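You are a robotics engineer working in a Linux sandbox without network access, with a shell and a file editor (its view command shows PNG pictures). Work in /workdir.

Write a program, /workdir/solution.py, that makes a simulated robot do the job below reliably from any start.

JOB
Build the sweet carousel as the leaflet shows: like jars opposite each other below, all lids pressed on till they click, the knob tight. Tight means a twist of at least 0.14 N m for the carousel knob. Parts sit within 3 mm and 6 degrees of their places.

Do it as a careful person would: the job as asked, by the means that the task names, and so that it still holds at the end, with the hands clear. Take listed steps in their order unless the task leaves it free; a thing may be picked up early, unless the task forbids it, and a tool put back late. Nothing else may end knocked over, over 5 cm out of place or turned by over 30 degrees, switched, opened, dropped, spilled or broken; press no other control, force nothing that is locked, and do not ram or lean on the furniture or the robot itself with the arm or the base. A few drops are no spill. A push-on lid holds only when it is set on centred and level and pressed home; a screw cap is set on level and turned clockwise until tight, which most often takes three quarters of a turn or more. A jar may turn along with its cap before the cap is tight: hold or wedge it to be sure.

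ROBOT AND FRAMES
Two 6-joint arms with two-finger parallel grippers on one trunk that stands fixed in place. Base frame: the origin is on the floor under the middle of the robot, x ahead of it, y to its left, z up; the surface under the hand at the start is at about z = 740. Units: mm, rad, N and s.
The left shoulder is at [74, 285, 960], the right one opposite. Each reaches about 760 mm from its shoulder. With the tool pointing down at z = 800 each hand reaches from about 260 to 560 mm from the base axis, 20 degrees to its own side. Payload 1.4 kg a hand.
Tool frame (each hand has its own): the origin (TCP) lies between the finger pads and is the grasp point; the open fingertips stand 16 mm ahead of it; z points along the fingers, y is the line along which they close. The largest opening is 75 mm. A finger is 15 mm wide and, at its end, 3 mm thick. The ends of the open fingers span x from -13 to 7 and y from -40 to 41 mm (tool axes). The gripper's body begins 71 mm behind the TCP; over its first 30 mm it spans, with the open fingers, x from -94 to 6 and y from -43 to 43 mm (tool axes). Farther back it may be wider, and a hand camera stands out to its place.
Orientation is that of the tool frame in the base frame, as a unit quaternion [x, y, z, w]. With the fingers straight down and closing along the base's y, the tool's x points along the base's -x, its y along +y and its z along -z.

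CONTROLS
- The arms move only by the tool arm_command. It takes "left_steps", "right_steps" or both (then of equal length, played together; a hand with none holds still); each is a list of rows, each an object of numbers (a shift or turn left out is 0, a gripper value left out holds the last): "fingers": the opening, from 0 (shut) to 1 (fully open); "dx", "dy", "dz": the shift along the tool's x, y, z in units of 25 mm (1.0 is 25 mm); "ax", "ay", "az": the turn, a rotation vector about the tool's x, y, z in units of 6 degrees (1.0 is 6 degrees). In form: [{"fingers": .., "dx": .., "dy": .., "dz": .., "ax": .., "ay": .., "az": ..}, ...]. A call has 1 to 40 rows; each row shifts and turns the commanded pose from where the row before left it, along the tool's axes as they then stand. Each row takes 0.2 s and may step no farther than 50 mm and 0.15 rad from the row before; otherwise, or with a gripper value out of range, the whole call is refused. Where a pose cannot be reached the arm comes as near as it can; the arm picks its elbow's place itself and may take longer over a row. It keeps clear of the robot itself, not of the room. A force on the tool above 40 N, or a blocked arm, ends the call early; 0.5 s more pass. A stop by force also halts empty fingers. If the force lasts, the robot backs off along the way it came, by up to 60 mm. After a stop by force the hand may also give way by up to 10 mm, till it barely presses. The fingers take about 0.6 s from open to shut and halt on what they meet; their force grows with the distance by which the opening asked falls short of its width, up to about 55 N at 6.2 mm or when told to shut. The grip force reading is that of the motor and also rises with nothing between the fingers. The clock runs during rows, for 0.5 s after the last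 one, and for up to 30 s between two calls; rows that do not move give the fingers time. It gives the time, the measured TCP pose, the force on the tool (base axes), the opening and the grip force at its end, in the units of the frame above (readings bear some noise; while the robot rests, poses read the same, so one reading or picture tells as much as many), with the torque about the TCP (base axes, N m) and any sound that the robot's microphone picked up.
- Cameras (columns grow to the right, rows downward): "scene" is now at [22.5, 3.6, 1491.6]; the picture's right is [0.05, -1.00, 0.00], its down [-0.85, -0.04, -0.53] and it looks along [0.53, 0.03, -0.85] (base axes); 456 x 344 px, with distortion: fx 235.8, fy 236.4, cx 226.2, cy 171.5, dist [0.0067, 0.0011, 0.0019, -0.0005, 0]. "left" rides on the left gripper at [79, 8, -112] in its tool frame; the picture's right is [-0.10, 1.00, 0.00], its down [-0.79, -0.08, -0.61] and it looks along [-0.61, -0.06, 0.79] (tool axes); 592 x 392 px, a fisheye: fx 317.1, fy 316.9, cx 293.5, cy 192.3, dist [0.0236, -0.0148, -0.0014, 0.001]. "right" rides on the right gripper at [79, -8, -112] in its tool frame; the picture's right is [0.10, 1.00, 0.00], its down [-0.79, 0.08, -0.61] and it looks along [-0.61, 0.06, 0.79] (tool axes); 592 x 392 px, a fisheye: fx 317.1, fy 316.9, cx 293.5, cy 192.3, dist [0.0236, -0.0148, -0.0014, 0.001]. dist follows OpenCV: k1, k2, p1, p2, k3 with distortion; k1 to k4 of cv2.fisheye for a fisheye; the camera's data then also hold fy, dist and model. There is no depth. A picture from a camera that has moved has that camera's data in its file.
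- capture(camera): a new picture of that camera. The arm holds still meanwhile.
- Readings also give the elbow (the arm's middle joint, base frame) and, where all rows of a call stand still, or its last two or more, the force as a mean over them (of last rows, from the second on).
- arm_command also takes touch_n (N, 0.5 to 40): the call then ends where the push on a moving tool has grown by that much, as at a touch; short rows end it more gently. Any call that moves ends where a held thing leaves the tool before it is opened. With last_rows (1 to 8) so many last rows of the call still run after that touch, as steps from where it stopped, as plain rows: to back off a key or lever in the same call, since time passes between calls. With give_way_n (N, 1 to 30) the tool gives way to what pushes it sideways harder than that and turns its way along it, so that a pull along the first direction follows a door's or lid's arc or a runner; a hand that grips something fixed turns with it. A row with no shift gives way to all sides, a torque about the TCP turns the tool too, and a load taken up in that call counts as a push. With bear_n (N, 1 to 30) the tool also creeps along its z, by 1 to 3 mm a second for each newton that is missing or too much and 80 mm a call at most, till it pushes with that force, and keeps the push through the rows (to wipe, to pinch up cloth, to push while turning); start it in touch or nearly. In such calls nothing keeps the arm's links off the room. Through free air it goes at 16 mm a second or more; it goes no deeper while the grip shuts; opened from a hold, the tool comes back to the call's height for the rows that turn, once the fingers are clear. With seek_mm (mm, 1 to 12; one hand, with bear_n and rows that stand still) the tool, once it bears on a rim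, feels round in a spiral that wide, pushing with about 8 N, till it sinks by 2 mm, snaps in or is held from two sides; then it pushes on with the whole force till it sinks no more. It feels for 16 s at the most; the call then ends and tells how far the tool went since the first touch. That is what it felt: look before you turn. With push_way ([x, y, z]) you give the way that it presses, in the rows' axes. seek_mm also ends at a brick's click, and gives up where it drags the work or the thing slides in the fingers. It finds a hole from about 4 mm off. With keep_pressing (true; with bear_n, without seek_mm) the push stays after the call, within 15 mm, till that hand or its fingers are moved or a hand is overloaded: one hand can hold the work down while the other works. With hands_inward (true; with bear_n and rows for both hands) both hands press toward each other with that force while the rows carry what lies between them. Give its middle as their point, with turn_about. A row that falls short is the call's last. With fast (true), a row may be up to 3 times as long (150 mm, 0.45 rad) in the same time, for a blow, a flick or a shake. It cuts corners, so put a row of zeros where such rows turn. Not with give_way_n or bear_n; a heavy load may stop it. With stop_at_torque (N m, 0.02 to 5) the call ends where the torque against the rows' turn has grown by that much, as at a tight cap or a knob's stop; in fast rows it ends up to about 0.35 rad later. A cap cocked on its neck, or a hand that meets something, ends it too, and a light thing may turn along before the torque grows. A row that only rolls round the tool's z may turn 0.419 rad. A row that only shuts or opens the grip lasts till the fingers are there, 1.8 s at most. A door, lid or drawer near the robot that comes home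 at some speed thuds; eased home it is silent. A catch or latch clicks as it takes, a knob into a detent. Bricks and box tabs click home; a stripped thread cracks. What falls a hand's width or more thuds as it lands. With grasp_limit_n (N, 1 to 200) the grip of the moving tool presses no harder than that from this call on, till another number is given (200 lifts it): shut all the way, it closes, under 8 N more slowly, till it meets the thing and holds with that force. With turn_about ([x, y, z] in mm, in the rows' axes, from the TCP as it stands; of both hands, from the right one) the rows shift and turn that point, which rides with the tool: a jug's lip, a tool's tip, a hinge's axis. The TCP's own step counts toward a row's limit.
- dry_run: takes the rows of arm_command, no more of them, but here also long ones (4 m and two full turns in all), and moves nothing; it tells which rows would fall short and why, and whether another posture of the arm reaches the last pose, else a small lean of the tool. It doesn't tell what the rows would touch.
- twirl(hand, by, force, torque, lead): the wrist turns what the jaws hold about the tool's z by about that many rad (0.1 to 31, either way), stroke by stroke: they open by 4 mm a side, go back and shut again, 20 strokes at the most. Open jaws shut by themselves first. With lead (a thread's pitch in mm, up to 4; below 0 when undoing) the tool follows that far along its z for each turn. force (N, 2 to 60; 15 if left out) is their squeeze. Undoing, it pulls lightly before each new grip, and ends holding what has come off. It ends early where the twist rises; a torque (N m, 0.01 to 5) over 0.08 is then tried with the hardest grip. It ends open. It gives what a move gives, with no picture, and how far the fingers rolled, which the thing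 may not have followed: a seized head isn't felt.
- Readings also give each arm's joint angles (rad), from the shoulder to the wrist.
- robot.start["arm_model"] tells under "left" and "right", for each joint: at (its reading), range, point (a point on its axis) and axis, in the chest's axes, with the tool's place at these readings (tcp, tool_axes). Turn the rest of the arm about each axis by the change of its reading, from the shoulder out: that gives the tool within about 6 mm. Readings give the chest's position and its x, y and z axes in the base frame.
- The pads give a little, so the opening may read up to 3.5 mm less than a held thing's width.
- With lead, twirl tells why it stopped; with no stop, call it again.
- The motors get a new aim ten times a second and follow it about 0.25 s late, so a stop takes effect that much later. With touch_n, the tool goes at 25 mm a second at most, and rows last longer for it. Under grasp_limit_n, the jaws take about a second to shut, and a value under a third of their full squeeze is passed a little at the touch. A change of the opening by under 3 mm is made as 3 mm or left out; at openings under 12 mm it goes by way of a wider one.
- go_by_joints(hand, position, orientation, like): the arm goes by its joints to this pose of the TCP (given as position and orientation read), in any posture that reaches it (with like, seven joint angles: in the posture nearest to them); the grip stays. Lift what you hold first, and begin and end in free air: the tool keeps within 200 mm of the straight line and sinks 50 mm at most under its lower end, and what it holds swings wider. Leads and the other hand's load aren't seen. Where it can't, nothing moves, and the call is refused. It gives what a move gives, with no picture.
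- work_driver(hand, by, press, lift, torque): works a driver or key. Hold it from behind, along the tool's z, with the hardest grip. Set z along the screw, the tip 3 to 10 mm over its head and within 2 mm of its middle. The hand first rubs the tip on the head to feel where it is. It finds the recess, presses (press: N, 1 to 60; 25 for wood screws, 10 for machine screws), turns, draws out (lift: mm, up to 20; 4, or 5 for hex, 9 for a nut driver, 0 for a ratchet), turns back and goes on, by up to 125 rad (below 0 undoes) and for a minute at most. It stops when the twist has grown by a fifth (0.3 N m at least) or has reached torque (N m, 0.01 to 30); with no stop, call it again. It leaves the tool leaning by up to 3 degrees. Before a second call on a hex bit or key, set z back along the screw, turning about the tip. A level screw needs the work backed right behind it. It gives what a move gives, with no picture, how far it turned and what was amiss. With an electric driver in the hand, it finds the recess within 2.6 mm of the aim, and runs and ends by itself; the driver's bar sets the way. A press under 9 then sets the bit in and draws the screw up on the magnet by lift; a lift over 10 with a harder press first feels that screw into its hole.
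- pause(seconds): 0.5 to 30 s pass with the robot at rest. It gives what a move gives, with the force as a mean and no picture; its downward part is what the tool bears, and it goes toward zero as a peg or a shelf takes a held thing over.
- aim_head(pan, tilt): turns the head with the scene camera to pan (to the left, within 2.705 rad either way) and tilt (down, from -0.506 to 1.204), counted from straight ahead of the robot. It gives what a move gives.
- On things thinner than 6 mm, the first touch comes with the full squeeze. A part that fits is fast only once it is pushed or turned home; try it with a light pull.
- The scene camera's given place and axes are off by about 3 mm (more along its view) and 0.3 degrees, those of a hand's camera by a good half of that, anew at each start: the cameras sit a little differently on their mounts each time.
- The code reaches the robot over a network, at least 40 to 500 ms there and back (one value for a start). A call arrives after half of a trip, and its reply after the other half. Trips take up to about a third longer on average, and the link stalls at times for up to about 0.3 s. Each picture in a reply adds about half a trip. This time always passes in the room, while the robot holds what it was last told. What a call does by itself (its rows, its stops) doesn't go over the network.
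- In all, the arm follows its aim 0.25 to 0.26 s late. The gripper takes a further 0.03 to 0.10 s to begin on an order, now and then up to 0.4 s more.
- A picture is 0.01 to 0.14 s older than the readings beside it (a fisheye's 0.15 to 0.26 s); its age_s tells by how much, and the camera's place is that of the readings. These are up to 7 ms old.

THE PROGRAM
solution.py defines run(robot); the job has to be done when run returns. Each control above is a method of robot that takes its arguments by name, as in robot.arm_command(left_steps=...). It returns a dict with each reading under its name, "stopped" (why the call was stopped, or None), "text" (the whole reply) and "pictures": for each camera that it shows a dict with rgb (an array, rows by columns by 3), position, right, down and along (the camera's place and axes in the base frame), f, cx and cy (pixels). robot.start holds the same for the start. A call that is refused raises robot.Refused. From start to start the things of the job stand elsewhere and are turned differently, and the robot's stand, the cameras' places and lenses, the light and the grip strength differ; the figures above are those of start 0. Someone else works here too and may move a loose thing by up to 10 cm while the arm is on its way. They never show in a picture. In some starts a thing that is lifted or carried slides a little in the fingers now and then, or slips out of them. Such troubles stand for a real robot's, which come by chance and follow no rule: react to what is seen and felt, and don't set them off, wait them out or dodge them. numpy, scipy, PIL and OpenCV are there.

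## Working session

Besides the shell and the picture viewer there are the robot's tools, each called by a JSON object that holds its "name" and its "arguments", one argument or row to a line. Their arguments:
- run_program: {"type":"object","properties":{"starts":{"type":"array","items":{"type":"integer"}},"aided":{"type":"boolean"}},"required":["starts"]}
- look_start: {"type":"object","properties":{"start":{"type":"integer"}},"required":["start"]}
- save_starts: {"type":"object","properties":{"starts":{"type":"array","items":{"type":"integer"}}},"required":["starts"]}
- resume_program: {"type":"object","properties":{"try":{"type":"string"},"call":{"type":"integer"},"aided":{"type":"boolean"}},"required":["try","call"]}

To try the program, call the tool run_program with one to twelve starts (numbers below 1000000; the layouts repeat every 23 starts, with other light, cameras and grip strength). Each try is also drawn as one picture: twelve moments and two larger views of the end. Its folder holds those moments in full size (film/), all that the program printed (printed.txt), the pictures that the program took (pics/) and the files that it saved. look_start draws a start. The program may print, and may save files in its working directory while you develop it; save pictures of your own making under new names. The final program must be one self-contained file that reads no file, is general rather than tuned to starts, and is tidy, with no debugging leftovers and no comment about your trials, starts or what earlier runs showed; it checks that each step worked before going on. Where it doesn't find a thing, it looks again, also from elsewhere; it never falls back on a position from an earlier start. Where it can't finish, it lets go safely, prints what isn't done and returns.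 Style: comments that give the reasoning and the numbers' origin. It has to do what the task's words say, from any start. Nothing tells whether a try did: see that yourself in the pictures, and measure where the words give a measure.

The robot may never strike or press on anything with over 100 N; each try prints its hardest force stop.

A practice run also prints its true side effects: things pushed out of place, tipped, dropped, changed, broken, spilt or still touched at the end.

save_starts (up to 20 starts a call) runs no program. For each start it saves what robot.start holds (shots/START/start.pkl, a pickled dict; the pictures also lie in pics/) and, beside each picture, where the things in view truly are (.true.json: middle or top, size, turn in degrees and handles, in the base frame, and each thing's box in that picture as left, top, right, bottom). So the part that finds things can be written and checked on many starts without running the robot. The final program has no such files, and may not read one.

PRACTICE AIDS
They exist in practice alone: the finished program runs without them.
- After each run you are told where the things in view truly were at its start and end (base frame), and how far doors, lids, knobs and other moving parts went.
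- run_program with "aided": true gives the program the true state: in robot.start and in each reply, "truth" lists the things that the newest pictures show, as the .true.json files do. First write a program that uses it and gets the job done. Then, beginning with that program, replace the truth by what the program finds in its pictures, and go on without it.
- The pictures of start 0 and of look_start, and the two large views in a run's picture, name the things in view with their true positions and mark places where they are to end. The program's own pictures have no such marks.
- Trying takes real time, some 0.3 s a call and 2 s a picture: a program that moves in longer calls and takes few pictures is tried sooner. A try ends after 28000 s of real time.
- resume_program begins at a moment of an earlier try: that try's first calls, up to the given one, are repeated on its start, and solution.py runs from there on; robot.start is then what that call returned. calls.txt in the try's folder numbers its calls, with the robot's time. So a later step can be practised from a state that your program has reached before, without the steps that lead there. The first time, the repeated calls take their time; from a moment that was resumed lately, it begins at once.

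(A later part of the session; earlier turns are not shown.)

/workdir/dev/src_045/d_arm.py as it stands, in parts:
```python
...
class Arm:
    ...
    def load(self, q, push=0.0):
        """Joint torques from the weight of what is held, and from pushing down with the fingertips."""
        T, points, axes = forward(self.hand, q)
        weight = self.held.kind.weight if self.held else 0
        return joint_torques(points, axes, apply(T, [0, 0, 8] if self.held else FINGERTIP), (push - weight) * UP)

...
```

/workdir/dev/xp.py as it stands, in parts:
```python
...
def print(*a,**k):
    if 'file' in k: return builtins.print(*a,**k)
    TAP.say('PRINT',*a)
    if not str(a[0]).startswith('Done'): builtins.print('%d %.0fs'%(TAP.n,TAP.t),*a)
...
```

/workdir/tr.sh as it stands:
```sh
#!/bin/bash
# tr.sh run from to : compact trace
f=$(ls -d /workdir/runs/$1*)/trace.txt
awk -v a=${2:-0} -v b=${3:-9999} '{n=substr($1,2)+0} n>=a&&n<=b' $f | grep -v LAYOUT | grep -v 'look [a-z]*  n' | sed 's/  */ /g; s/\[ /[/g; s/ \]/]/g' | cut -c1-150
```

```bash
cd /workdir; grep -n "kk0\[" runs/045_start50/trace.txt | grep -v LAYOUT | head -3 | cut -c1-120; ./tr.sh 045_start50 440 660 | head -110
```

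```text
244:[312 664s] bring left kk0[535 252 740] 38 seat[496  30 957]
247:[316 672s] lose kk0[535 252 740]
258:[333 709s] bring left kk0[474 297 740] 44 seat[496  30 957]
[441 935s] look left kk0:0.5/6 n 10
[443 937s] look left kk0:0.0/1 n 7
[443 937s] lose kk0[473 299 740]
[443 937s] reach left miss [7.7 0.6 -26.6] hd -0 down 53 q3 2.48 
[452 955s] look left kk0:0.5/1 n 8
[452 955s] bring left kk0[473 298 740] 32 seat[495 31 957]
[454 958s] look left kk0:0.0/0 n 10
[454 958s] lose kk0[473 298 740]
[454 958s] reach left miss [62.8 1.4 -75.7] hd -0 down 32 q3 2.28 
[463 976s] look left kk0:0.5/6 n 8
[463 976s] bring left kk0[473 299 740] 50 seat[495 31 957]
[465 980s] look left kk0:0.5/3 n 13
[467 982s] look left kk0:0.0/1 n 6
[467 982s] lose kk0[473 299 740]
[467 982s] reach left miss [2.7 0.4 -26.] hd -0 down 50 q3 2.42 
[478 1006s] look left ff0:0.5/0 n 6
[501 1069s] look left kk0:0.5/4 n 8
[501 1069s] bring left kk0[472 299 740] 38 seat[495 31 957]
[503 1072s] look left kk0:0.0/0 n 11
[503 1072s] lose kk0[472 299 740]
[503 1072s] reach left miss [72.6 1.5 -75.3] hd -0 down 38 q3 2.44 
[512 1090s] bring left kk0[472 299 740] 44 seat[495 31 957]
[514 1094s] look left wl1:0.6/0 kk0:0.5/3 n 13
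[516 1096s] look left kk0:0.0/0 n 6
[516 1096s] lose kk0[473 299 740]
[516 1096s] reach left miss [0.2 -1.1 -24.] hd -0 down 44 q3 2.31 
[525 1114s] lose kk0[472 296 740]
[525 1114s] look left kk0:0.0/0! n 7
[529 1122s] look left ff0:0.6/0 n 6
[553 1183s] PRINT Trying again, as can't find the knob.
[554 1183s] look scene kk0:1.0/0*24 n 13
[556 1188s] lose kk0[490 309 750]
[556 1188s] look left kk0:0.8/0*10 n 8
[558 1192s] lose kk0[492 299 750]
[558 1192s] look left kk0:0.9/0*13 n 3
[558 1192s] lose kk0[488 311 750]
[564 1204s] look scene kk0:0.9/0*22 n 13
[566 1210s] lose kk0[471 297 740]
[566 1210s] look left kk0:0.0/0! n 7
[570 1218s] look left ff0:0.6/0 n 6
[574 1227s] look left kk0:0.5/0 n 8
[576 1230s] look left kk0:0.5/2 n 8
[576 1230s] bring left kk0[474 299 740] 53 seat[495 31 957]
[578 1234s] look left kk0:0.5/1 n 10
[580 1237s] look left kk0:0.0/0 n 6
[580 1237s] lose kk0[474 299 740]
[580 1237s] reach left miss [7.1 -0.9 -26.] hd -0 down 53 q3 2.48 
[585 1244s] look left kk0:0.0/0*16 n 2
[587 1248s] lose kk0[465 290 750]
[587 1248s] look left kk0:0.6/0*15 n 10
[589 1252s] lose kk0[472 299 740]
[589 1252s] look left kk0:0.0/0! n 3
[595 1268s] look left ff0:0.5/0 n 6
[612 1314s] look right kk0:0.5/0*7 n 4
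[615 1328s] lose kk0[478 295 740]
[615 1328s] look left kk0:0.0/0! n 7
[621 1335s] PRINT Trying again, as can't find the knob.
[622 1335s] look scene kk0:0.9/0*8 n 13
[624 1336s] look left kk0:0.5/3 n 8
[624 1336s] bring left kk0[472 300 740] 32 seat[495 31 957]
[626 1340s] look left kk0:0.0/0 n 10
[626 1340s] lose kk0[472 300 740]
[626 1340s] reach left miss [61.5 0.4 -75.4] hd -0 down 32 q3 2.27 
[629 1343s] look left kk0:0.9/0*25 n 8
[631 1345s] lose kk0[495 299 751]
[631 1345s] look left kk0:0.0/0*10! n 7
[633 1348s] look left kk0:0.8/0*17 n 2
[635 1352s] lose kk0[489 312 750]
[635 1352s] look left kk0:0.0/0*10! n 7
[637 1357s] look scene kk0:1.0/0*23 n 13
[639 1362s] look left kk0:0.6/3 n 8
[639 1362s] bring left kk0[472 299 740] 50 seat[495 31 957]
[641 1367s] look left kk0:0.5/4 n 13
[643 1369s] look left kk0:0.5/1 n 7
[644 1371s] reach left miss [-0.4 1.4 -2.] hd -0 down 50 q3 2.41 
[647 1376s] PRINT Trying again, as the fingers closed to 17 mm on the knob.
[647 1376s] bring left kk0[473 300 740] 56 seat[495 31 957]
[649 1379s] look left kk0:0.0/0 n 8
[649 1379s] lose kk0[473 300 740]
[649 1379s] reach left miss [72.7 -1.6 -78.7] hd -0 down 56 q3 2.76 
[652 1383s] look left kk0:0.5/5 n 8
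[652 1383s] bring left kk0[473 298 740] 38 seat[495 31 957]
[654 1387s] look left kk0:0.0/0 n 11
[654 1387s] lose kk0[473 298 740]
[654 1387s] reach left miss [74.6 0.7 -75.6] hd -0 down 38 q3 2.44 
```

```bash
cd /workdir && cat > dev/track.py <<'E'
import pickle,sys
L=pickle.load(open(f'/workdir/runs/{sys.argv[1]}/log.pkl','rb')); last=None
for i,(n,k,r) in enumerate(L):
    now=[(t['centre'],t['tilt']) for t in r.get('truth') or [] if sys.argv[2] in t['name']]
    if now and now!=last: print(i,now); last=now
    if r.get('heard') and 'snap' not in str(r['heard']): print(i,'heard',r['heard'])
E
python dev/track.py 045_start50 knob | head -40
```

```text
476 [([474.0, 301.0, 756.0], 180)]
784 [([472.0, 304.0, 756.0], 180)]
```

```bash
cd /workdir && cat build.sh && wc -l src/*.py && ./tr.sh 045_start50 295 345 | cut -c1-220 | head -120
```

```text
#!/bin/bash
# build.sh [tail]: joins the modules; with a tail, the development harness is added
cd /workdir; cat src/*.py > solution.py
if [ -n "$1" ]; then cat dev/tap.py dev/xp.py dev/$1.py >> solution.py; fi
python -m py_compile solution.py && wc -l solution.py
   169 src/a_base.py
   269 src/b_parts.py
   262 src/c_vision.py
   293 src/d_arm.py
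   331 src/e_world.py
   233 src/f_plan.py
   379 src/g_hands.py
   483 src/h_job.py
  2419 total
[295 641s] look left wl1:0.5/0 n 12
[296 643s] reach left miss [-0.5 1.3 0.3] hd -14 down 38 q3 2.71 err[2.1 -3.6 0.] t0
[300 651s] look left st0:0.9/0 n 4
[301 651s] look scene st0:0.9/0 n 17
[301 651s] inspect [-1.8 -0.4 102.1] sd 0.42 tilt 0.4 err[2. -2.9 0.1] t0 err[2.6 -3.4 0.5] t0
[303 653s] look left st0:0.9/0 n 4
[304 653s] look scene st0:1.0/0 n 17
[304 653s] inspect [0.1 -1.7 81.5] sd 0.39 tilt 0.1 err[2.7 -3. -0.5] t0 err[2.6 -3.4 0.5] t0
[307 658s] in [0.1 -0.3 64.2]
[308 659s] in [-0.7 0. 53.1]
[309 661s] lower [0.8 -0.2 0.] hd -0 q3 1.45
[312 664s] fitted st0 [-0.3 -0.1 0.2] tilt 0.2 share 0.92 err[2.1 -3.3 0.2] t0
[312 664s] PRINT Done the small tier
[312 664s] CHECKPOINT 6
[312 664s] bring left kk0[535 252 740] 38 seat[496 30 957]
[314 670s] look left wl0:0.0/0 n 9
[316 672s] look left kk0:0.0/0 n 5
[316 672s] lose kk0[535 252 740]
[316 672s] reach left miss [0.9 0.2 -23.2] hd -0 down 38 q3 1.88 
[327 696s] look left ff0:0.5/0 n 6
[331 705s] look left kk0:0.5/0*75 n 8
[333 709s] look left kk0:0.5/3 n 8
[333 709s] bring left kk0[474 297 740] 44 seat[496 30 957]
[335 712s] look left kk0:0.5/2 n 13
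[337 715s] look left kk0:0.0/0 n 6
[337 715s] lose kk0[474 297 740]
[337 715s] reach left miss [-0.1 -0.6 -23.6] hd -0 down 44 q3 2.30 
[342 722s] look left kk0:0.6/0 n 3
[344 725s] look left kk0:0.5/0 n 8
[344 725s] bring left kk0[473 296 740] 32 seat[496 30 957]
```

```bash
cd /workdir && cat src/a_base.py src/b_parts.py
```

```text
"""Builds the sweet carousel in the order of its leaflet.

The arms' readings are several millimetres and degrees off, while the holes leave well under a millimetre of play.
So one Kalman filter holds the errors of both arms and all cameras together with the pose of every part, and each
picture refines it through the parts' edges. Every step is planned from that filter and checked in a new picture.
Units are mm, rad and N; a pose is a 4x4 matrix in the base frame.
"""
import itertools
import re
from collections import namedtuple
from contextlib import contextmanager, suppress
from functools import partial

import cv2
import numpy as np
from scipy.spatial import ConvexHull
from scipy.spatial.transform import Rotation

TABLE = 740.0
UP = np.array([0.0, 0.0, 1.0])
DEG = np.pi / 180


class Trouble(Exception):
    """A step did not work; the text says what was seen or felt."""


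# ---------------------------------------------------------------- geometry

def turn(axis, angle):
    """Rotation matrix about the x (0), y (1) or z (2) axis."""
    c, s = np.cos(angle), np.sin(angle)
    i, j = (axis + 1) % 3, (axis + 2) % 3
    R = np.eye(3)
    R[i, i], R[i, j], R[j, i], R[j, j] = c, -s, s, c
    return R


def frame(p=(0, 0, 0), R=None):
    T = np.eye(4)
    T[:3, 3] = p
    if R is not None:
        T[:3, :3] = R
    return T


def invert(T):
    return frame(-T[:3, 3] @ T[:3, :3], T[:3, :3].T)


def apply(T, points):
    return np.asarray(points, float) @ T[:3, :3].T + T[:3, 3]


def nudge(step):
    """The pose change for three shifts followed by a rotation vector."""
    return frame(step[:3], cv2.Rodrigues(np.array(step[3:], float))[0])


def rotvec(R):
    return Rotation.from_matrix(R).as_rotvec()


def adjoint(T):
    """Takes a small motion in the axes of T to the same motion about the base origin."""
    A = np.zeros((6, 6))
    A[:3, :3] = A[3:, 3:] = T[:3, :3]
    A[:3, 3:] = np.cross(T[:3, 3], T[:3, :3].T).T
    return A


def shifted(T, by):
    return frame(T[:3, 3] + by, T[:3, :3])


def level(T):
    """T turned by the least angle that stands its z axis upright."""
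    axis = np.cross(T[:3, 2], UP)
    return frame(T[:3, 3], nudge(np.r_[0, 0, 0, unit(axis) * tilt(T)])[:3, :3] @ T[:3, :3])


def tilt(T):
    return np.arccos(np.clip(T[2, 2], -1, 1))


def unit(v):
    return v / (np.linalg.norm(v, axis=-1, keepdims=True) + 1e-12)


def ray(angle):
    """Level unit vectors at these bearings."""
    return np.stack([np.cos(angle), np.sin(angle), np.zeros_like(angle, dtype=float)], -1)


def bearing(v):
    return np.arctan2(v[..., 1], v[..., 0])


def apart(a, b):
    return np.hypot(a[..., 0] - b[..., 0], a[..., 1] - b[..., 1])


def wrap(angle, period=2 * np.pi):
    return (angle + period / 2) % period - period / 2


def cheapest(options):
    """Of tuples that begin with a cost, the one with the least."""
    return min(options, key=lambda option: option[0])


def attitude(heading, lean):
    """Tool axes with the fingers closing level, tipped from straight down by lean toward the bearing heading."""
    return turn(2, heading) @ turn(1, np.pi - lean)


# ---------------------------------------------------------------- kinematics
# The link lengths and joint ranges are those of robot.start["arm_model"]; the left arm mirrors the right one.

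SIDE = {"left": -1, "right": 1}
UPPER_ARM, FOREARM, ELBOW_OFFSET, WRIST = 263.9, 244.7, 60.0, 71.8
FLANGE_TO_TCP = np.array([43.9, 0.0, 168.5])
Q_LOW = np.array([-2.58, -1.535, 0.035, -1.535, 0.035, -2.059])
Q_HIGH = np.array([3.02, 2.059, 3.054, 1.535, 3.106, 2.059])
# The front left top corner of the plate that carries the arms, measured in pictures and with dry runs.
PLATE = np.array([155.0, 445.0, 850.0])


def shoulder(hand):
    return np.array([60.0, -300.0 * SIDE[hand], 960.0])


def forward(hand, q):
    """The tool pose, and a point on each joint's axis with the direction of that axis."""
    m = SIDE[hand]
    R1 = turn(2, m * q[0])
    R2, R3, R4 = (R1 @ turn(1, a) for a in np.cumsum(q[1:4]))
    R5 = R4 @ turn(0, m * (q[4] - np.pi / 2))
    R6 = R5 @ turn(2, m * q[5])
    points = np.cumsum([shoulder(hand), 20.2 * R1[:, 0], UPPER_ARM * R2[:, 2],
                        R3 @ [-ELBOW_OFFSET, 0, FOREARM], WRIST * R4[:, 2], np.zeros(3)], 0)
    axes = np.array([m * UP, R1[:, 1], R1[:, 1], R1[:, 1], m * R4[:, 0], m * R5[:, 2]])
    return frame(points[5] + R6 @ FLANGE_TO_TCP, R6), points, axes


def inverse(hand, T):
    """Joint angles with the elbow up; beyond the arm's length they give the stretched arm."""
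    m = SIDE[hand]
    w = apply(T, -FLANGE_TO_TCP) - shoulder(hand)
    A = turn(2, -bearing(w)) @ T[:3, :3]
    pitch = np.arctan2(A[0, 2], A[2, 2]) % (2 * np.pi)
    r = np.hypot(w[0], w[1]) - 20.2 - WRIST * np.sin(pitch)
    z = w[2] - WRIST * np.cos(pitch)
    a, b = UPPER_ARM, np.hypot(ELBOW_OFFSET, FOREARM)
    bend = np.arccos(np.clip((r * r + z * z - a * a - b * b) / (2 * a * b), -1, 1))
    q2 = np.arctan2(r, z) - np.arctan2(b * np.sin(bend), a + b * np.cos(bend))
    q3 = bend + np.arctan2(ELBOW_OFFSET, FOREARM)
    return np.array([m * bearing(w), q2, q3, pitch - q2 - q3,
                     np.pi / 2 - m * np.arcsin(np.clip(A[1, 2], -1, 1)), m * np.arctan2(A[1, 0], A[1, 1])])


def joint_motions(points, axes):
    """How each joint moves the tool, as a motion about the base origin."""
    return np.vstack([np.cross(points, axes).T, axes.T])


def joint_torques(points, axes, at, force):
    """Torques (N m) that a force at a point puts on the joints."""
    return (np.cross(at - points, force) * axes).sum(1) / 1000


# ---------------------------------------------------------------- the parts of the kit
# Sizes were measured in close pictures. A part's own frame has its origin in the middle of its underside.

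# An edge is a circle (or the pair of side lines of a cylinder) across which a mix of the colour channels falls.
MIXES = dict(light=(1 / 3, 1 / 3, 1 / 3), dark=(-1 / 3, -1 / 3, -1 / 3), red=(1, -1, 0), shade=(1, 0, 0),
             yellow=(.5, .5, -1), green=(-.5, 1, -.5), purple=(0, -1, 1), blue=(-1, 0, 1), brass=(.2, .6, -1.1),
             either=(0, 0, 0))
Edge = namedtuple("Edge", "form mix radius z z_top middle", defaults=(0.0, (0.0, 0.0)))

# solids: cylinders (radius, bottom, top). grip: the radius where it is taken, the fingertips' usual and greatest height.
# patch: radius and height of a spot that shows the part's colour; tint: that spot's hue range (degrees), least
# saturation and range of brightness, all relative to the table top. weight: N. pockets: their places on a tier.
# toppled: the tilt at which it comes to lie if it falls over, give or take (degrees). glass: a jar's faint edges.
Kind = namedtuple("Kind", "count solids edges grip patch tint weight pockets toppled glass", defaults=((), (), ()))


def tier(radius, hub_top, pockets, circle, pocket_radius, grip_height, weight):
    places = [circle * ray(2 * np.pi * i / pockets)[:2] for i in range(pockets)]
    edges = [Edge("top", "red", radius, 10), Edge("bottom", "red", radius, 0), Edge("hole", "shade", 5.1, hub_top)]
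    edges += [Edge("hole", "shade", pocket_radius, 9.4, middle=place) for place in places]
    return Kind(1, [(radius, 0, 10), (13, 10, hub_top)], edges, (13, grip_height, hub_top - 12), (30, 10),
                (335, 375, .4, .6, 3), weight, places)


def jar(count, mix, hues, radius, height, label, weight):
    edges = [Edge("low", mix, radius, label[0]), Edge("high", mix, radius, label[1]), Edge("sides", mix, radius, *label)]
    glass = [Edge("bottom", "either", radius - 1, 0), Edge("sides", "either", radius - 8, height - 10, height),
             Edge("top", "either", radius - 8, height)]
    return Kind(count, [(radius, 0, height - 11), (radius - 6, height - 11, height)], edges,
                (radius, .45 * height, height - 22), (radius, np.mean(label)), (*hues, .2, .5, 3.5), weight,
                toppled=(90, 1), glass=glass)


def disc(mix, radius, height):
    return [Edge("top", mix, radius, height), Edge("bottom", mix, radius, 0), Edge("sides", mix, radius, 0, height)]


# In the order of the leaflet.
KINDS = {
    "foot": Kind(1, [(75, 0, 10), (13, 10, 35), (5, 35, 221)],
                 [Edge("top", "dark", 73.95, 8.4), Edge("bottom", "dark", 73.95, 0), Edge("sides", "either", 5, 120, 205),
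                  Edge("sides", "either", 4, 207, 221)],
                 None, (50, 10), (0, 360, 0, .2, .95), 0),
    "washer": Kind(1, [(16, 0, 8)], disc("light", 15.9, 8) + [Edge("crease", "light", 16.1, 8), Edge("hole", "light", 5.4, 8)],
                   (16, 1.5, 3), (11, 8), (0, 360, 0, 1.5, 9), 0.1),
    "large tier": tier(97.6, 30, 4, 64.0, 28.2, 13, 2.6),
    "grape jar": jar(2, "purple", (240, 290), 27, 69, (21.7, 40.7), 1.15),
    "lemon jar": jar(2, "yellow", (42, 75), 27, 69, (21.7, 40.7), 1.15),
    "white lid": Kind(4, [(22, 0, 15)], [Edge("top", "light", 21.35, 15), Edge("crease", "light", 21.9, 13.8),
                                         Edge("bottom", "light", 22, 0), Edge("sides", "light", 22, 0, 14)],
                      (22, 3, 10), (0, 15), (0, 360, 0, 1.5, 9), 0.1),
    "sleeve": Kind(1, [(11, 0, 75)], [Edge("rim", "light", 11, 75), Edge("hole", "light", 5.3, 75), Edge("sides", "either", 11, 0, 75),
                                      Edge("bottom", "either", 11, 0)],
                   (11, 45, 60), (8, 75), (0, 360, 0, .9, 9), 0.5, toppled=(90, 1)),
    "small tier": tier(81.8, 60, 3, 53.1, 24.2, 30, 2.0),
    "knob": Kind(1, [(8.3, 0, 17), (13.5, 17, 32)],
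                 [Edge("dome", "brass", 13.3, 28.7, 33.7), Edge("sides", "brass", 13.3, 17.5, 29),
                  Edge("bottom", "brass", 8.2, 0), Edge("sides", "brass", 8.2, 0, 17)],
                 (13.5, 15, 24), (5, 28), (25, 60, .4, .4, 4), 0.5, toppled=(80, 7)),
    "mint jar": jar(3, "green", (115, 170), 23, 57, (17.4, 32.7), 0.7),
    "blue lid": Kind(3, [(19, 0, 14.5)], disc("blue", 18.6, 14.4), (19, 3, 10), (0, 14.4), (205, 238, .35, .8, 5), 0.1),
}

Outline = namedtuple("Outline", "points along outward mix length edge")


def outline(edges, eye):
    """Points on these edges of a part that show from the place eye, all in the part's own frame."""
    pieces = []
    for index, edge in enumerate(edges):
        if edge.form == "sides":
            n = max(2, int((edge.z_top - edge.z) / 5))
            graze = np.arccos(min(1, edge.radius / (np.hypot(eye[0], eye[1]) + 1e-9)))
            out = np.repeat(ray(bearing(eye) + np.array([graze, -graze])), n, 0)
            points = edge.radius * out + np.outer(np.tile(np.linspace(edge.z, edge.z_top, n + 2)[1:-1], 2), UP)
            along, shows, length = 0 * out + UP, np.full(2 * n, graze > 1), (edge.z_top - edge.z) / (n + 1)
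        else:
            n = int(np.clip(1.6 * edge.radius, 14, 90))
            out = ray(2 * np.pi * (np.arange(n) + .5) / n)
            points = edge.radius * out + [*edge.middle, edge.z]
            along, length = np.cross(UP, out), 2 * np.pi * edge.radius / n
            view = unit(eye - points)
            side, face = (view * out).sum(1), view[:, 2]
            if edge.form == "dome":
                # The silhouette of a flattened half ball climbs its far side until the surface faces across the view.
                rise = np.arctan2(-side * (edge.z_top - edge.z), face * edge.radius)[:, None]
                points = edge.radius * np.cos(rise) * out + (edge.z + (edge.z_top - edge.z) * np.sin(rise)) * UP
            # A rim is a silhouette where just one of the two surfaces that meet in it faces the camera.
            shows, out = {"top": ((side * face < 0) & (abs(side) > .05), out + UP),
                          "bottom": ((side * face > 0) & (abs(side) > .12), out - UP),
                          "dome": ((side < -.1) & (face > .05), out + UP),
                          "crease": ((side > .2) & (face > .15), out),
                          "rim": (face > .25, out),
                          "hole": (face > .25, -out),
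                          "low": (side > .2, 0 * out - UP),
                          "high": (side > .2, 0 * out + UP)}[edge.form]
        k = shows.sum()
        pieces.append((points[shows], along[shows], out[shows], np.tile(np.float32(MIXES[edge.mix]), (k, 1)),
                       np.full(k, length), np.full(k, index)))
    return Outline(*map(np.concatenate, zip(*pieces)))


def moved(line, T):
    return line._replace(points=apply(T, line.points), along=line.along @ T[:3, :3].T, outward=line.outward @ T[:3, :3].T)


def tipped(kind, angle):
    """The pose of a part that touches the table, tipped toward x by this angle, in a frame under its coloured part."""
    depth = max(radius * abs(np.sin(angle)) - z * np.cos(angle) for radius, *ends in kind.solids for z in ends)
    return frame([-min(kind.patch[1], .75 * kind.solids[-1][2]) * np.sin(angle), 0, depth], turn(1, angle))


def end_for_end(kind, T):
    """The pose of a lying part after half a turn on the table about its coloured part."""
    stance = tipped(kind, tilt(T))
    return T @ invert(stance) @ frame(R=turn(2, np.pi)) @ stance


# ---------------------------------------------------------------- what is believed, and how firmly

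class Belief:
    """An error-state Kalman filter. Each owner holds its own best values and takes corrections through correct()."""

    def __init__(self):
        self.cov = np.zeros((0, 0))
        self.owners = []

    def add(self, owner, spread):
        n, k = len(self.cov), len(spread)
        self.cov = np.pad(self.cov, (0, k))
        self.owners.append(owner)
        owner.states = slice(n, n + k)
        self.loosen(owner, spread)

    def loosen(self, owner, spread):
        self.cov[owner.states, owner.states] += np.diag(np.square(spread))

    def replace(self, states, mapping):
        """The errors of these states become the given linear mapping of all errors."""
        self.cov[states] = mapping @ self.cov
        self.cov[:, states] = self.cov @ mapping.T

    def learn(self, mapping, information, pull):
        """Takes in a measurement of mapping @ errors; pull is its information times the measured value."""
        spread = self.cov @ mapping.T
        gain = spread @ np.linalg.inv(np.eye(len(pull)) + information @ mapping @ spread)
        self.cov -= gain @ information @ spread.T
        self.cov = (self.cov + self.cov.T) / 2
        change = gain @ pull
        for owner in self.owners:
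            owner.correct(change[owner.states])


class Node:
    """A frame that hangs on a parent (None: on the base frame), with six errors along and about its own axes."""

    def __init__(self, belief, parent, local, spread):
        self.belief, self.parent, self.local = belief, parent, local
        belief.add(self, spread)

    def pose(self):
        return self.parent.pose() @ self.local if self.parent else self.local

    def place(self):
        return self.pose()[:3, 3]

    def motion(self):
        """How each error moves this frame, as a motion about the base origin."""
        J = self.parent.motion() if self.parent else np.zeros((6, len(self.belief.cov)))
        J[:, self.states] += adjoint(self.pose())
        return J

    def motion_against(self, other):
        """How each error moves this frame against another one, in this frame's axes."""
        return adjoint(invert(self.pose())) @ (self.motion() - (other.motion() if other else 0))

    def correct(self, change):
        self.local = self.local @ nudge(change)

    def hang(self, parent, pose, kept, spread):
        """Hangs the frame on a new parent at this pose. kept (6x6) says which of its errors remain."""
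        mapping = kept @ self.motion_against(parent)
        self.parent, self.local = parent, invert(parent.pose()) @ pose if parent else pose
        self.belief.replace(self.states, mapping)
        self.belief.loosen(self, spread)

    def reset(self, parent, local, spread):
        """Hangs the frame on a parent anew and forgets what was known of it."""
        self.hang(parent, parent.pose() @ local if parent else local, np.zeros((6, 6)), spread)


def play(across, up=0.0, tipped=0.0, spun=0.0):
    """The spread of a part's six errors, from mm and degrees."""
    return np.array([across, across, up, tipped * DEG, tipped * DEG, spun * DEG])


class Seat(namedtuple("Seat", "host spot catches play tip aside", defaults=(0.0, 0.0))):
    """A place for a part. spot: where its underside ends, in the frame of the host (None: on the table).
    catches: the heights above that at which it can catch on its way down. play: how loosely it sits there.
    tip: how far the part is still tipped away from the wrist when it is let go. aside: the heading wished for the
    hand, counted from the arm's own plane."""

    def place(self):
        return apply(self.host.pose(), self.spot) if self.host else np.array(self.spot)

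    def tier(self):
        """The tier that the seat turns with, if any."""
        return self.host and next((part for part in self.host.chain() if part.kind.pockets), None)


class Part(Node):
    def __init__(self, belief, name):
        super().__init__(belief, None, np.eye(4), np.zeros(6))
        self.name, self.kind = name, KINDS[name]
        self.sighting = None    # how it matched the newest picture; None if it was hidden there
        self.credit = 0         # recent pictures that showed it on the table, less those that did not
        self.origin = None      # its find (kind, camera, pose), till a second picture has shown it
        self.lost = False       # clearly missing from where it was believed to be
        self.way_round = 0.0    # for a lying part, the evidence that its top is at the end where it is believed to be
        self.seat = None        # where it was last let go
        self.fitted = False     # seen to sit properly in its seat on the carousel
        self.clicked = False    # a lid that was heard to click on its jar
        self.fast = False       # a lid that is pressed home, or the knob when it is tight
        self.attempts = []      # the arm and the lean of each attempt to bring it somewhere
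        self.moves = 0          # attempts to stand it elsewhere on the table
        self.failures = 0       # attempts to make it fast that did not work

    def chain(self):
        """This part and those that bear it, from the top down."""
        return [self] + (self.parent.chain() if isinstance(self.parent, Part) else [])

    def lies(self):
        return self.parent is None and tilt(self.local) > 45 * DEG

    def table_play(self, across):
        """The spread of its errors after a shift on the table. The x axis of a lying part points down."""
        return np.array([0, 1, 1, DEG, 0, 0]) * across if self.lies() else play(across)

    def grudge(self, arm, lean):
        """A cost for taking it as before, so that an attempt that did not work is varied."""
        return sum(.4 + .4 * (lean == earlier) for taker, earlier in self.attempts if taker is arm)

    def settle(self, slack=0):
        """Expects the part in its seat again, as loosely as it sits there and by this slack more."""
        host, pose = self.seat.host, self.pose()
        spin = turn(2, bearing((invert(host.pose()) @ pose if host else pose)[:3, 0]))
        spot = self.seat.spot if host else [*pose[:2, 3], TABLE]
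        self.reset(host, frame(spot, spin), self.seat.play + slack)

    def spin_unknown(self):
        last = self.states.stop - 1
        return len(self.kind.pockets) > 0 and self.belief.cov[last, last] > (6 * DEG) ** 2

    def spin_by(self, angle, doubt):
        """The part has turned about its axis by this angle, give or take so many degrees."""
        kept = np.diag([1, 1, 1, 1, 1, 0]) @ adjoint(frame(R=turn(2, -angle)))
        self.hang(self.parent, self.pose() @ frame(R=turn(2, angle)), kept, play(0, spun=doubt))

    @contextmanager
    def turned(self, angle):
        """Imagines the part, and all that it carries, turned by this angle for a moment."""
        local = self.local
        self.local = local @ frame(R=turn(2, angle))
        try:
            yield
        finally:
            self.local = local
```

```bash
cd /workdir && cat src/c_vision.py
```

```text
# ---------------------------------------------------------------- pictures

# No single picture of a part is trusted beyond the accuracy of the part's model.
MODEL_ACCURACY = play(.15, .15, .3, .2)


def camera_frame(picture):
    u, _, v = np.linalg.svd(np.array([picture["right"], picture["down"], picture["along"]], float).T)
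    return frame(picture["position"], u @ v)


class Shot:
    """One picture with its lens. blocked marks the pixels that the camera's own gripper covers."""

    def __init__(self, picture, camera):
        self.camera = camera
        self.image = np.asarray(picture["rgb"], np.float32)
        self.focal = np.array([picture["f"], picture.get("fy", picture["f"])])
        self.centre = np.array([picture["cx"], picture["cy"]])
        self.lens = np.r_[picture.get("dist", ()), np.zeros(5)]
        self.fisheye = picture.get("model") == "fisheye"
        self.size = np.array(self.image.shape[1::-1])
        self.blocked = np.zeros(self.image.shape[:2], np.uint8)
        self.accuracy = MODEL_ACCURACY
        smooth = cv2.GaussianBlur(self.image, (0, 0), 1.3 if self.fisheye else .8)
        self.slopes = [cv2.Sobel(smooth, cv2.CV_32F, 1 - i, i) / 8 for i in (0, 1)]

    def pixels(self, X):
        """Pixels of points given in the camera's frame (OpenCV's two lens models)."""
        k = self.lens
        if self.fisheye:
            r = np.hypot(X[..., 0], X[..., 1]) + 1e-9
            t = np.arctan2(r, X[..., 2])
            flat = X[..., :2] * (t * np.polyval([k[3], k[2], k[1], k[0], 1], t * t) / r)[..., None]
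        else:
            x, y = (X[..., i] / np.maximum(X[..., 2], 1e-3) for i in (0, 1))
            r2 = x * x + y * y
            grow = np.polyval([k[4], k[1], k[0], 1], r2)
            flat = np.stack([x * grow + 2 * k[2] * x * y + k[3] * (r2 + 2 * x * x),
                             y * grow + 2 * k[3] * x * y + k[2] * (r2 + 2 * y * y)], -1)
        return flat * self.focal + self.centre

    def project(self, points):
        return self.pixels(apply(invert(self.camera.pose()), points))

    def overlooks(self, places):
        """Whether it looks down on these places by over 20 degrees. A flatter view confuses height with distance."""
        eye = self.camera.place()
        return eye[2] - TABLE > np.tan(20 * DEG) * apart(places, eye)

    def shows(self, uv, fingers_too=True):
        inside = ((uv > 3) & (uv < self.size - 4)).all(-1)
        u, v = np.moveaxis(np.clip(uv, 0, self.size - 1).astype(int), -1, 0)
        return inside & (self.blocked[v, u] < (1 if fingers_too else 2))

    @staticmethod
    def sample(image, uv):
        flat = np.pad(uv.reshape(-1, 2), ((0, -(uv.size // 2) % 256), (0, 0))).astype(np.float32).reshape(-1, 256, 2)
        values = cv2.remap(image, flat, None, cv2.INTER_CUBIC, borderMode=cv2.BORDER_REPLICATE)
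        return values.reshape(-1, 3)[:uv.size // 2].reshape(*uv.shape[:-1], 3)

    def trace(self, T, line):
        """For an outline at pose T: its pixels, their outward normals, the length of edge (px) that each stands for,
        and how each pixel moves (2x6) with the part's six errors."""
        to_camera = invert(self.camera.pose()) @ T
        X = apply(to_camera, line.points)
        uv = self.pixels(X)
        rate = np.stack([self.pixels(X + .1 * axis) - uv for axis in to_camera[:3, :3].T], -1) / .1
        tangent, outward = (np.einsum("nij,nj->ni", rate, v) for v in (line.along, line.outward))
        normal = unit(tangent[:, ::-1] * [1, -1])
        normal *= np.sign((normal * outward).sum(1))[:, None]
        rate = np.concatenate([rate, np.cross(line.points[:, None], rate)], -1)
        return np.where(X[:, 2:] > 20, uv, -99), normal, np.linalg.norm(tangent, axis=1) * line.length, rate

    def edge_strength(self, uv, normal, mix):
        """From -1 to 1: how well the picture's slope at each pixel suits an edge with this normal."""
        across = -sum(self.sample(self.slopes[i], uv) * normal[..., i:i + 1] for i in (0, 1))
        # Slopes of 10 grey levels a pixel are clear edges; an edge of unknown sign counts for less.
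        return np.where(mix.any(-1), np.tanh((across * mix).sum(-1) / 10), np.tanh(abs(across).mean(-1) / 10) - .3)

    def edge_offsets(self, uv, normal, mix, reach):
        """How far along its normal each edge point truly lies (px, to a tenth or so), and the contrast there."""
        steps = np.arange(-reach - 1, reach + 1.01, .5)
        across = uv[:, None] + steps[:, None] * normal[:, None]
        profile = sum(self.sample(self.image, across + k * (normal[:, ::-1] * [1, -1])[:, None]) for k in (-1, 0, 1)) / 3
        fall = profile[:, :-4] + profile[:, 1:-3] - profile[:, 3:-1] - profile[:, 4:]
        fall = np.where(mix.any(1)[:, None], (fall * mix[:, None]).sum(2), abs(fall).mean(2))
        steps = steps[2:-2]
        peak = (fall[:, 1:-1] >= fall[:, :-2]) & (fall[:, 1:-1] > fall[:, 2:])
        i = 1 + np.argmax(np.where(peak, fall[:, 1:-1], -1) * np.exp(-(steps[1:-1] / reach) ** 2), 1)
        rows = np.arange(len(i))
        a, b, c = (fall[rows, i + k] for k in (-1, 0, 1))
        return steps[i] + np.clip(.25 * (a - c) / np.minimum(a - 2 * b + c, -1e-3), -.5, .5), b * peak[rows, i - 1]


def hidden(eye, points, parts, balls):
    """Which points are hidden from the eye by these parts, these balls (x, y, z, radius) or the robot's plate."""
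    distance = np.linalg.norm(points - eye, axis=1)[:, None]
    ways = (points - eye) / distance
    along = ways @ (balls[:, :3] - eye).T
    miss = ((balls[:, :3] - eye) ** 2).sum(1) - along ** 2
    covered = ((miss < balls[:, 3] ** 2) & (along > 0) & (along < distance)).any(1)
    crossing = eye + ways * (PLATE[2] - eye[2]) / (ways[:, 2:] + 1e-9)
    covered |= (eye[2] > PLATE[2]) & (points[:, 2] < PLATE[2]) & (crossing[:, 0] < PLATE[0] + 6) & (abs(crossing[:, 1]) < PLATE[1] + 6)
    for part, T, margin in parts:
        e, d = (eye - T[:3, 3]) @ T[:3, :3], ways @ T[:3, :3] + 1e-9
        radius, bottom, top = (np.array(part.kind.solids) + [margin, -margin, margin]).T
        a, b = (d[:, :2] ** 2).sum(1)[:, None], (d[:, :2] @ e[:2])[:, None]
        root = b * b - a * (e[:2] @ e[:2] - radius ** 2)
        half = np.sqrt(np.maximum(root, 0))
        caps = np.sort([(bottom - e[2]) / d[:, 2:], (top - e[2]) / d[:, 2:]], 0)
        enter, leave = np.maximum((-b - half) / a, caps[0]), np.minimum((half - b) / a, caps[1])
        covered |= ((root > 0) & (enter < leave) & (leave > 0) & (enter < distance - 3)).any(1)
    return covered


# step: the part's six errors; share: the part of the visible outline that was found; length: of that outline (px).
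Sighting = namedtuple("Sighting", "step information pull share length surprise")


def fit_outline(shot, T, line, cov, held=False):
    """Fits an outline, believed at pose T with covariance cov, to the picture. None if too little of it shows."""

    def solve(information, pull):
        return cov @ np.linalg.solve(np.eye(6) + information @ cov, pull)

    uv, normal, length, rate = shot.trace(T, line)
    shows = shot.shows(uv, not held)
    if shows.sum() < 10 or length[shows].sum() < 16:
        return None

    # First the outline is tried on a grid of poses, up to three standard deviations along each way in which its
    # errors move it across itself. The grid is 1.5 px fine, or coarser if that would take over 4000 poses.
    some = np.flatnonzero(shows)[::1 + shows.sum() // 70]
    variances, ways = np.linalg.eigh(cov)
    root = ways * np.sqrt(np.maximum(variances, 0))
    _, sizes, modes = np.linalg.svd(np.einsum("ni,nij->nj", normal[some], rate[some]) @ root / np.sqrt(len(some)))
    counts = next(n for n in (np.floor(3 * sizes / fine) for fine in 1.5 * 1.2 ** np.arange(60)) if (2 * n + 1).prod() < 4000)
    tries = np.stack(np.meshgrid(*(np.arange(-n, n + 1) * 3 / (n + .5) for n in counts)), -1).reshape(-1, 6)
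    odds = (tries ** 2).sum(1)
    steps = tries[odds < 13] @ modes @ root.T
    tried = uv[some] + np.einsum("nij,hj->hni", rate[some], steps)
    score = (shot.edge_strength(tried, normal[some], line.mix[some]) * shot.shows(tried, not held)).mean(1)
    step = steps[np.argmax(score - .012 * odds[odds < 13])]

    # Then each edge point looks for its edge, in ever narrower strips, and the pose follows by least squares.
    for reach in (6, 4, 3, 2, 2) if shot.fisheye else (3, 2, 2):
        uv, normal, length, rate = shot.trace(T @ nudge(step), line)
        shows = shot.shows(uv, not held)
        if shows.sum() < 10:
            return None
        offset, contrast = shot.edge_offsets(uv[shows], normal[shows], line.mix[shows], reach)
        rows = np.einsum("ni,nij->nj", normal[shows], rate[shows])
        signed = line.mix[shows].any(1)
        # Points scatter by about 0.4 px, and those nearer than 3 px to each other share their noise.
        weight = (np.clip(contrast / 30, 0, 1) ** 2 * np.minimum(length[shows] / 3, 1) * np.where(signed, 1, .4)
                  / (1 + (offset / (reach / 3)) ** 2) ** 2 / .4 ** 2)
        # Blur and sharpening make a whole outline look up to 0.2 px too wide or narrow; that is averaged out.
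        weights = np.diag(weight) - np.outer(weight, weight) / (weight.sum() + 1 / .2 ** 2)
        information, pull = rows.T @ weights @ rows, rows.T @ weights @ (offset + rows @ step)
        damping = np.linalg.inv(np.eye(6) + information * shot.accuracy ** 2)
        information, pull = damping @ information, damping @ pull
        step = solve(information, pull)
    counted = length[shows] * np.where(signed, 1, .3)
    found = (abs(offset) < 1) & (contrast > 10)
    surprise = step @ (pull - information @ step)
    return Sighting(step, information, pull, counted[found].sum() / counted.sum(), counted.sum(), surprise)


def tinted(colours, tint):
    """Which of these colours (relative to the table top's) suit a kind's tint."""
    hue, saturation, value = cv2.cvtColor(np.float32(np.maximum(colours, 0))[None], cv2.COLOR_RGB2HSV)[0].T
    first, last, least, darkest, brightest = tint
    # Kinds without a colour of their own must be nearly grey.
    right = ((hue - first) % 360 <= last - first) & (saturation > least) if least else saturation < .33
    return right & (value > darkest) & (value < brightest)


def candidates(shot, kind, places, table_colour, toppled):
    """Poses at these places on the table in which the picture shows a kind's colour and outline, with their scores."""
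    eye = shot.camera.place()
    out, up = (0, 1.8 * kind.grip[0]) if toppled else kind.patch
    uv = shot.project(places + out * ray(bearing(eye - places)) + up * UP)
    places = places[shot.shows(uv) & tinted(shot.sample(shot.image, uv) / table_colour, kind.tint)]
    if not len(places):
        return []
    # The parts are round, so one outline, turned toward the camera, does for all places. One that has fallen over
    # needs an outline for each way in which it may point.
    stances = [frame(R=turn(2, angle * DEG)) @ tipped(kind, kind.toppled[0] * DEG)
               for angle in range(0, 360, 15)] if toppled else [np.eye(4)]
    turns = Rotation.from_rotvec(np.outer(bearing(eye - places), UP)).as_matrix()
    scores = np.zeros((len(places), len(stances)))
    for i, T in enumerate(stances):
        line = moved(outline(kind.edges, apply(invert(T), [np.median(apart(places, eye)), 0, eye[2] - TABLE])), T)
        some = np.flatnonzero(toppled | (line.edge < 3) & line.mix.any(1))
        some = some[::1 + len(some) // 40]
        if len(some) >= 6:
            uv, ahead, outside = (shot.project(places[:, None] + np.einsum("gij,nj->gni", turns, (line.points + by)[some]))
                                  for by in (0, .2 * line.along, .2 * line.outward))
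            normal = unit((ahead - uv)[..., ::-1] * [1, -1])
            normal *= np.sign((normal * (outside - uv)).sum(-1))[..., None]
            scores[:, i] = (shot.edge_strength(uv, normal, line.mix[some]) * shot.shows(uv)).mean(1)
    best = []
    while len(best) < kind.count + 6 and scores.max() > .3:
        g, i = np.unravel_index(scores.argmax(), scores.shape)
        best.append((scores[g, i], places[g], frame(places[g], turns[g]) @ stances[i]))
        scores[apart(places, places[g]) < 1.5 * kind.solids[0][0] + 5] = 0
    return best


def prism(side_view, half_width):
    return np.array([(x, y, z) for x, z in side_view for y in (-half_width, half_width)], float)


# Two like easels stand behind the parts, one showing the leaflet and one its back. As measured in pictures: the corners
# at the fold, the board's top and the base's end; the edges between them; and the board and the pair of ribs as bodies.
EASEL = prism([(-110, 0), (39, 262), (79, 0)], 210)
EASEL_EDGES = ((0, 1), (2, 3), (4, 5), (0, 2), (1, 3), (0, 4), (1, 5))
EASEL_BODIES = prism([(-110, 0), (39, 262), (42, 260), (-107, 0)], 210), prism([(-110, 0), (5, 202), (68, 0)], 125)


def find_easels(shot, middle):
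    """The poses near this place in which an easel's outline is brighter just inside than just outside."""
    # Closing the picture wipes out the leaflet's drawings.
    light = np.log(cv2.morphologyEx(shot.image, cv2.MORPH_CLOSE, np.ones((7, 7))) + 10)
    centre = EASEL.mean(0)
    edges = np.vstack([np.linspace(EASEL[i], EASEL[j], 8)[1:-1] for i, j in EASEL_EDGES]) - centre

    def best(places, angle, band):
        inside, outside = (shot.sample(light, shot.project(places[:, None] + (centre + size * edges) @ turn(2, angle).T)).min(2)
                           for size in (1 - band, 1 + band))
        costs = np.tanh((outside - inside) / .3).mean(1)
        return costs.min(), places[costs.argmin()], angle

    def refined(cost, place, angle):
        for step, band in ((5, .05), (2, .03)):
            cost, place, angle = cheapest(best(grid(place, 5 * step, step), angle + k * step / 3 * DEG, band) for k in range(-2, 3))
        return cost, place, angle

    def one_by_one(places, facings):
        for facing in bearing(middle) + np.array(facings):
            cost, place, angle = cheapest(refined(*best(places, facing + off * DEG, .08)) for off in range(-45, 46, 5))
            # About half of the edges show against something darker; chance makes up a fifth at the most.
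            if cost < -.25:
                yield cost, frame(place, turn(2, angle))
                places = places[apart(places, place) > 400]

    # They stand beyond the parts; nearer to the robot, only glare on the table looks like them.
    table = grid(middle, 700, 15)
    table = table[shot.shows(shot.project(table)) & (np.hypot(table[:, 0], table[:, 1]) > 620)]
    # An easel's back can pass for the other's front, so both orders are tried.
    tries = [list(one_by_one(table, facings)) for facings in ((0, np.pi), (np.pi, 0))]
    return [T for _, T in min(tries, key=lambda found: sum(cost for cost, _ in found))]


def grid(middle, radius, step):
    """Places on the table within a circle."""
    steps = np.arange(-radius, radius, step)
    places = np.stack(np.meshgrid(steps + middle[0], steps + middle[1], [TABLE]), -1).reshape(-1, 3)
    return places[apart(places, middle) < radius]
```

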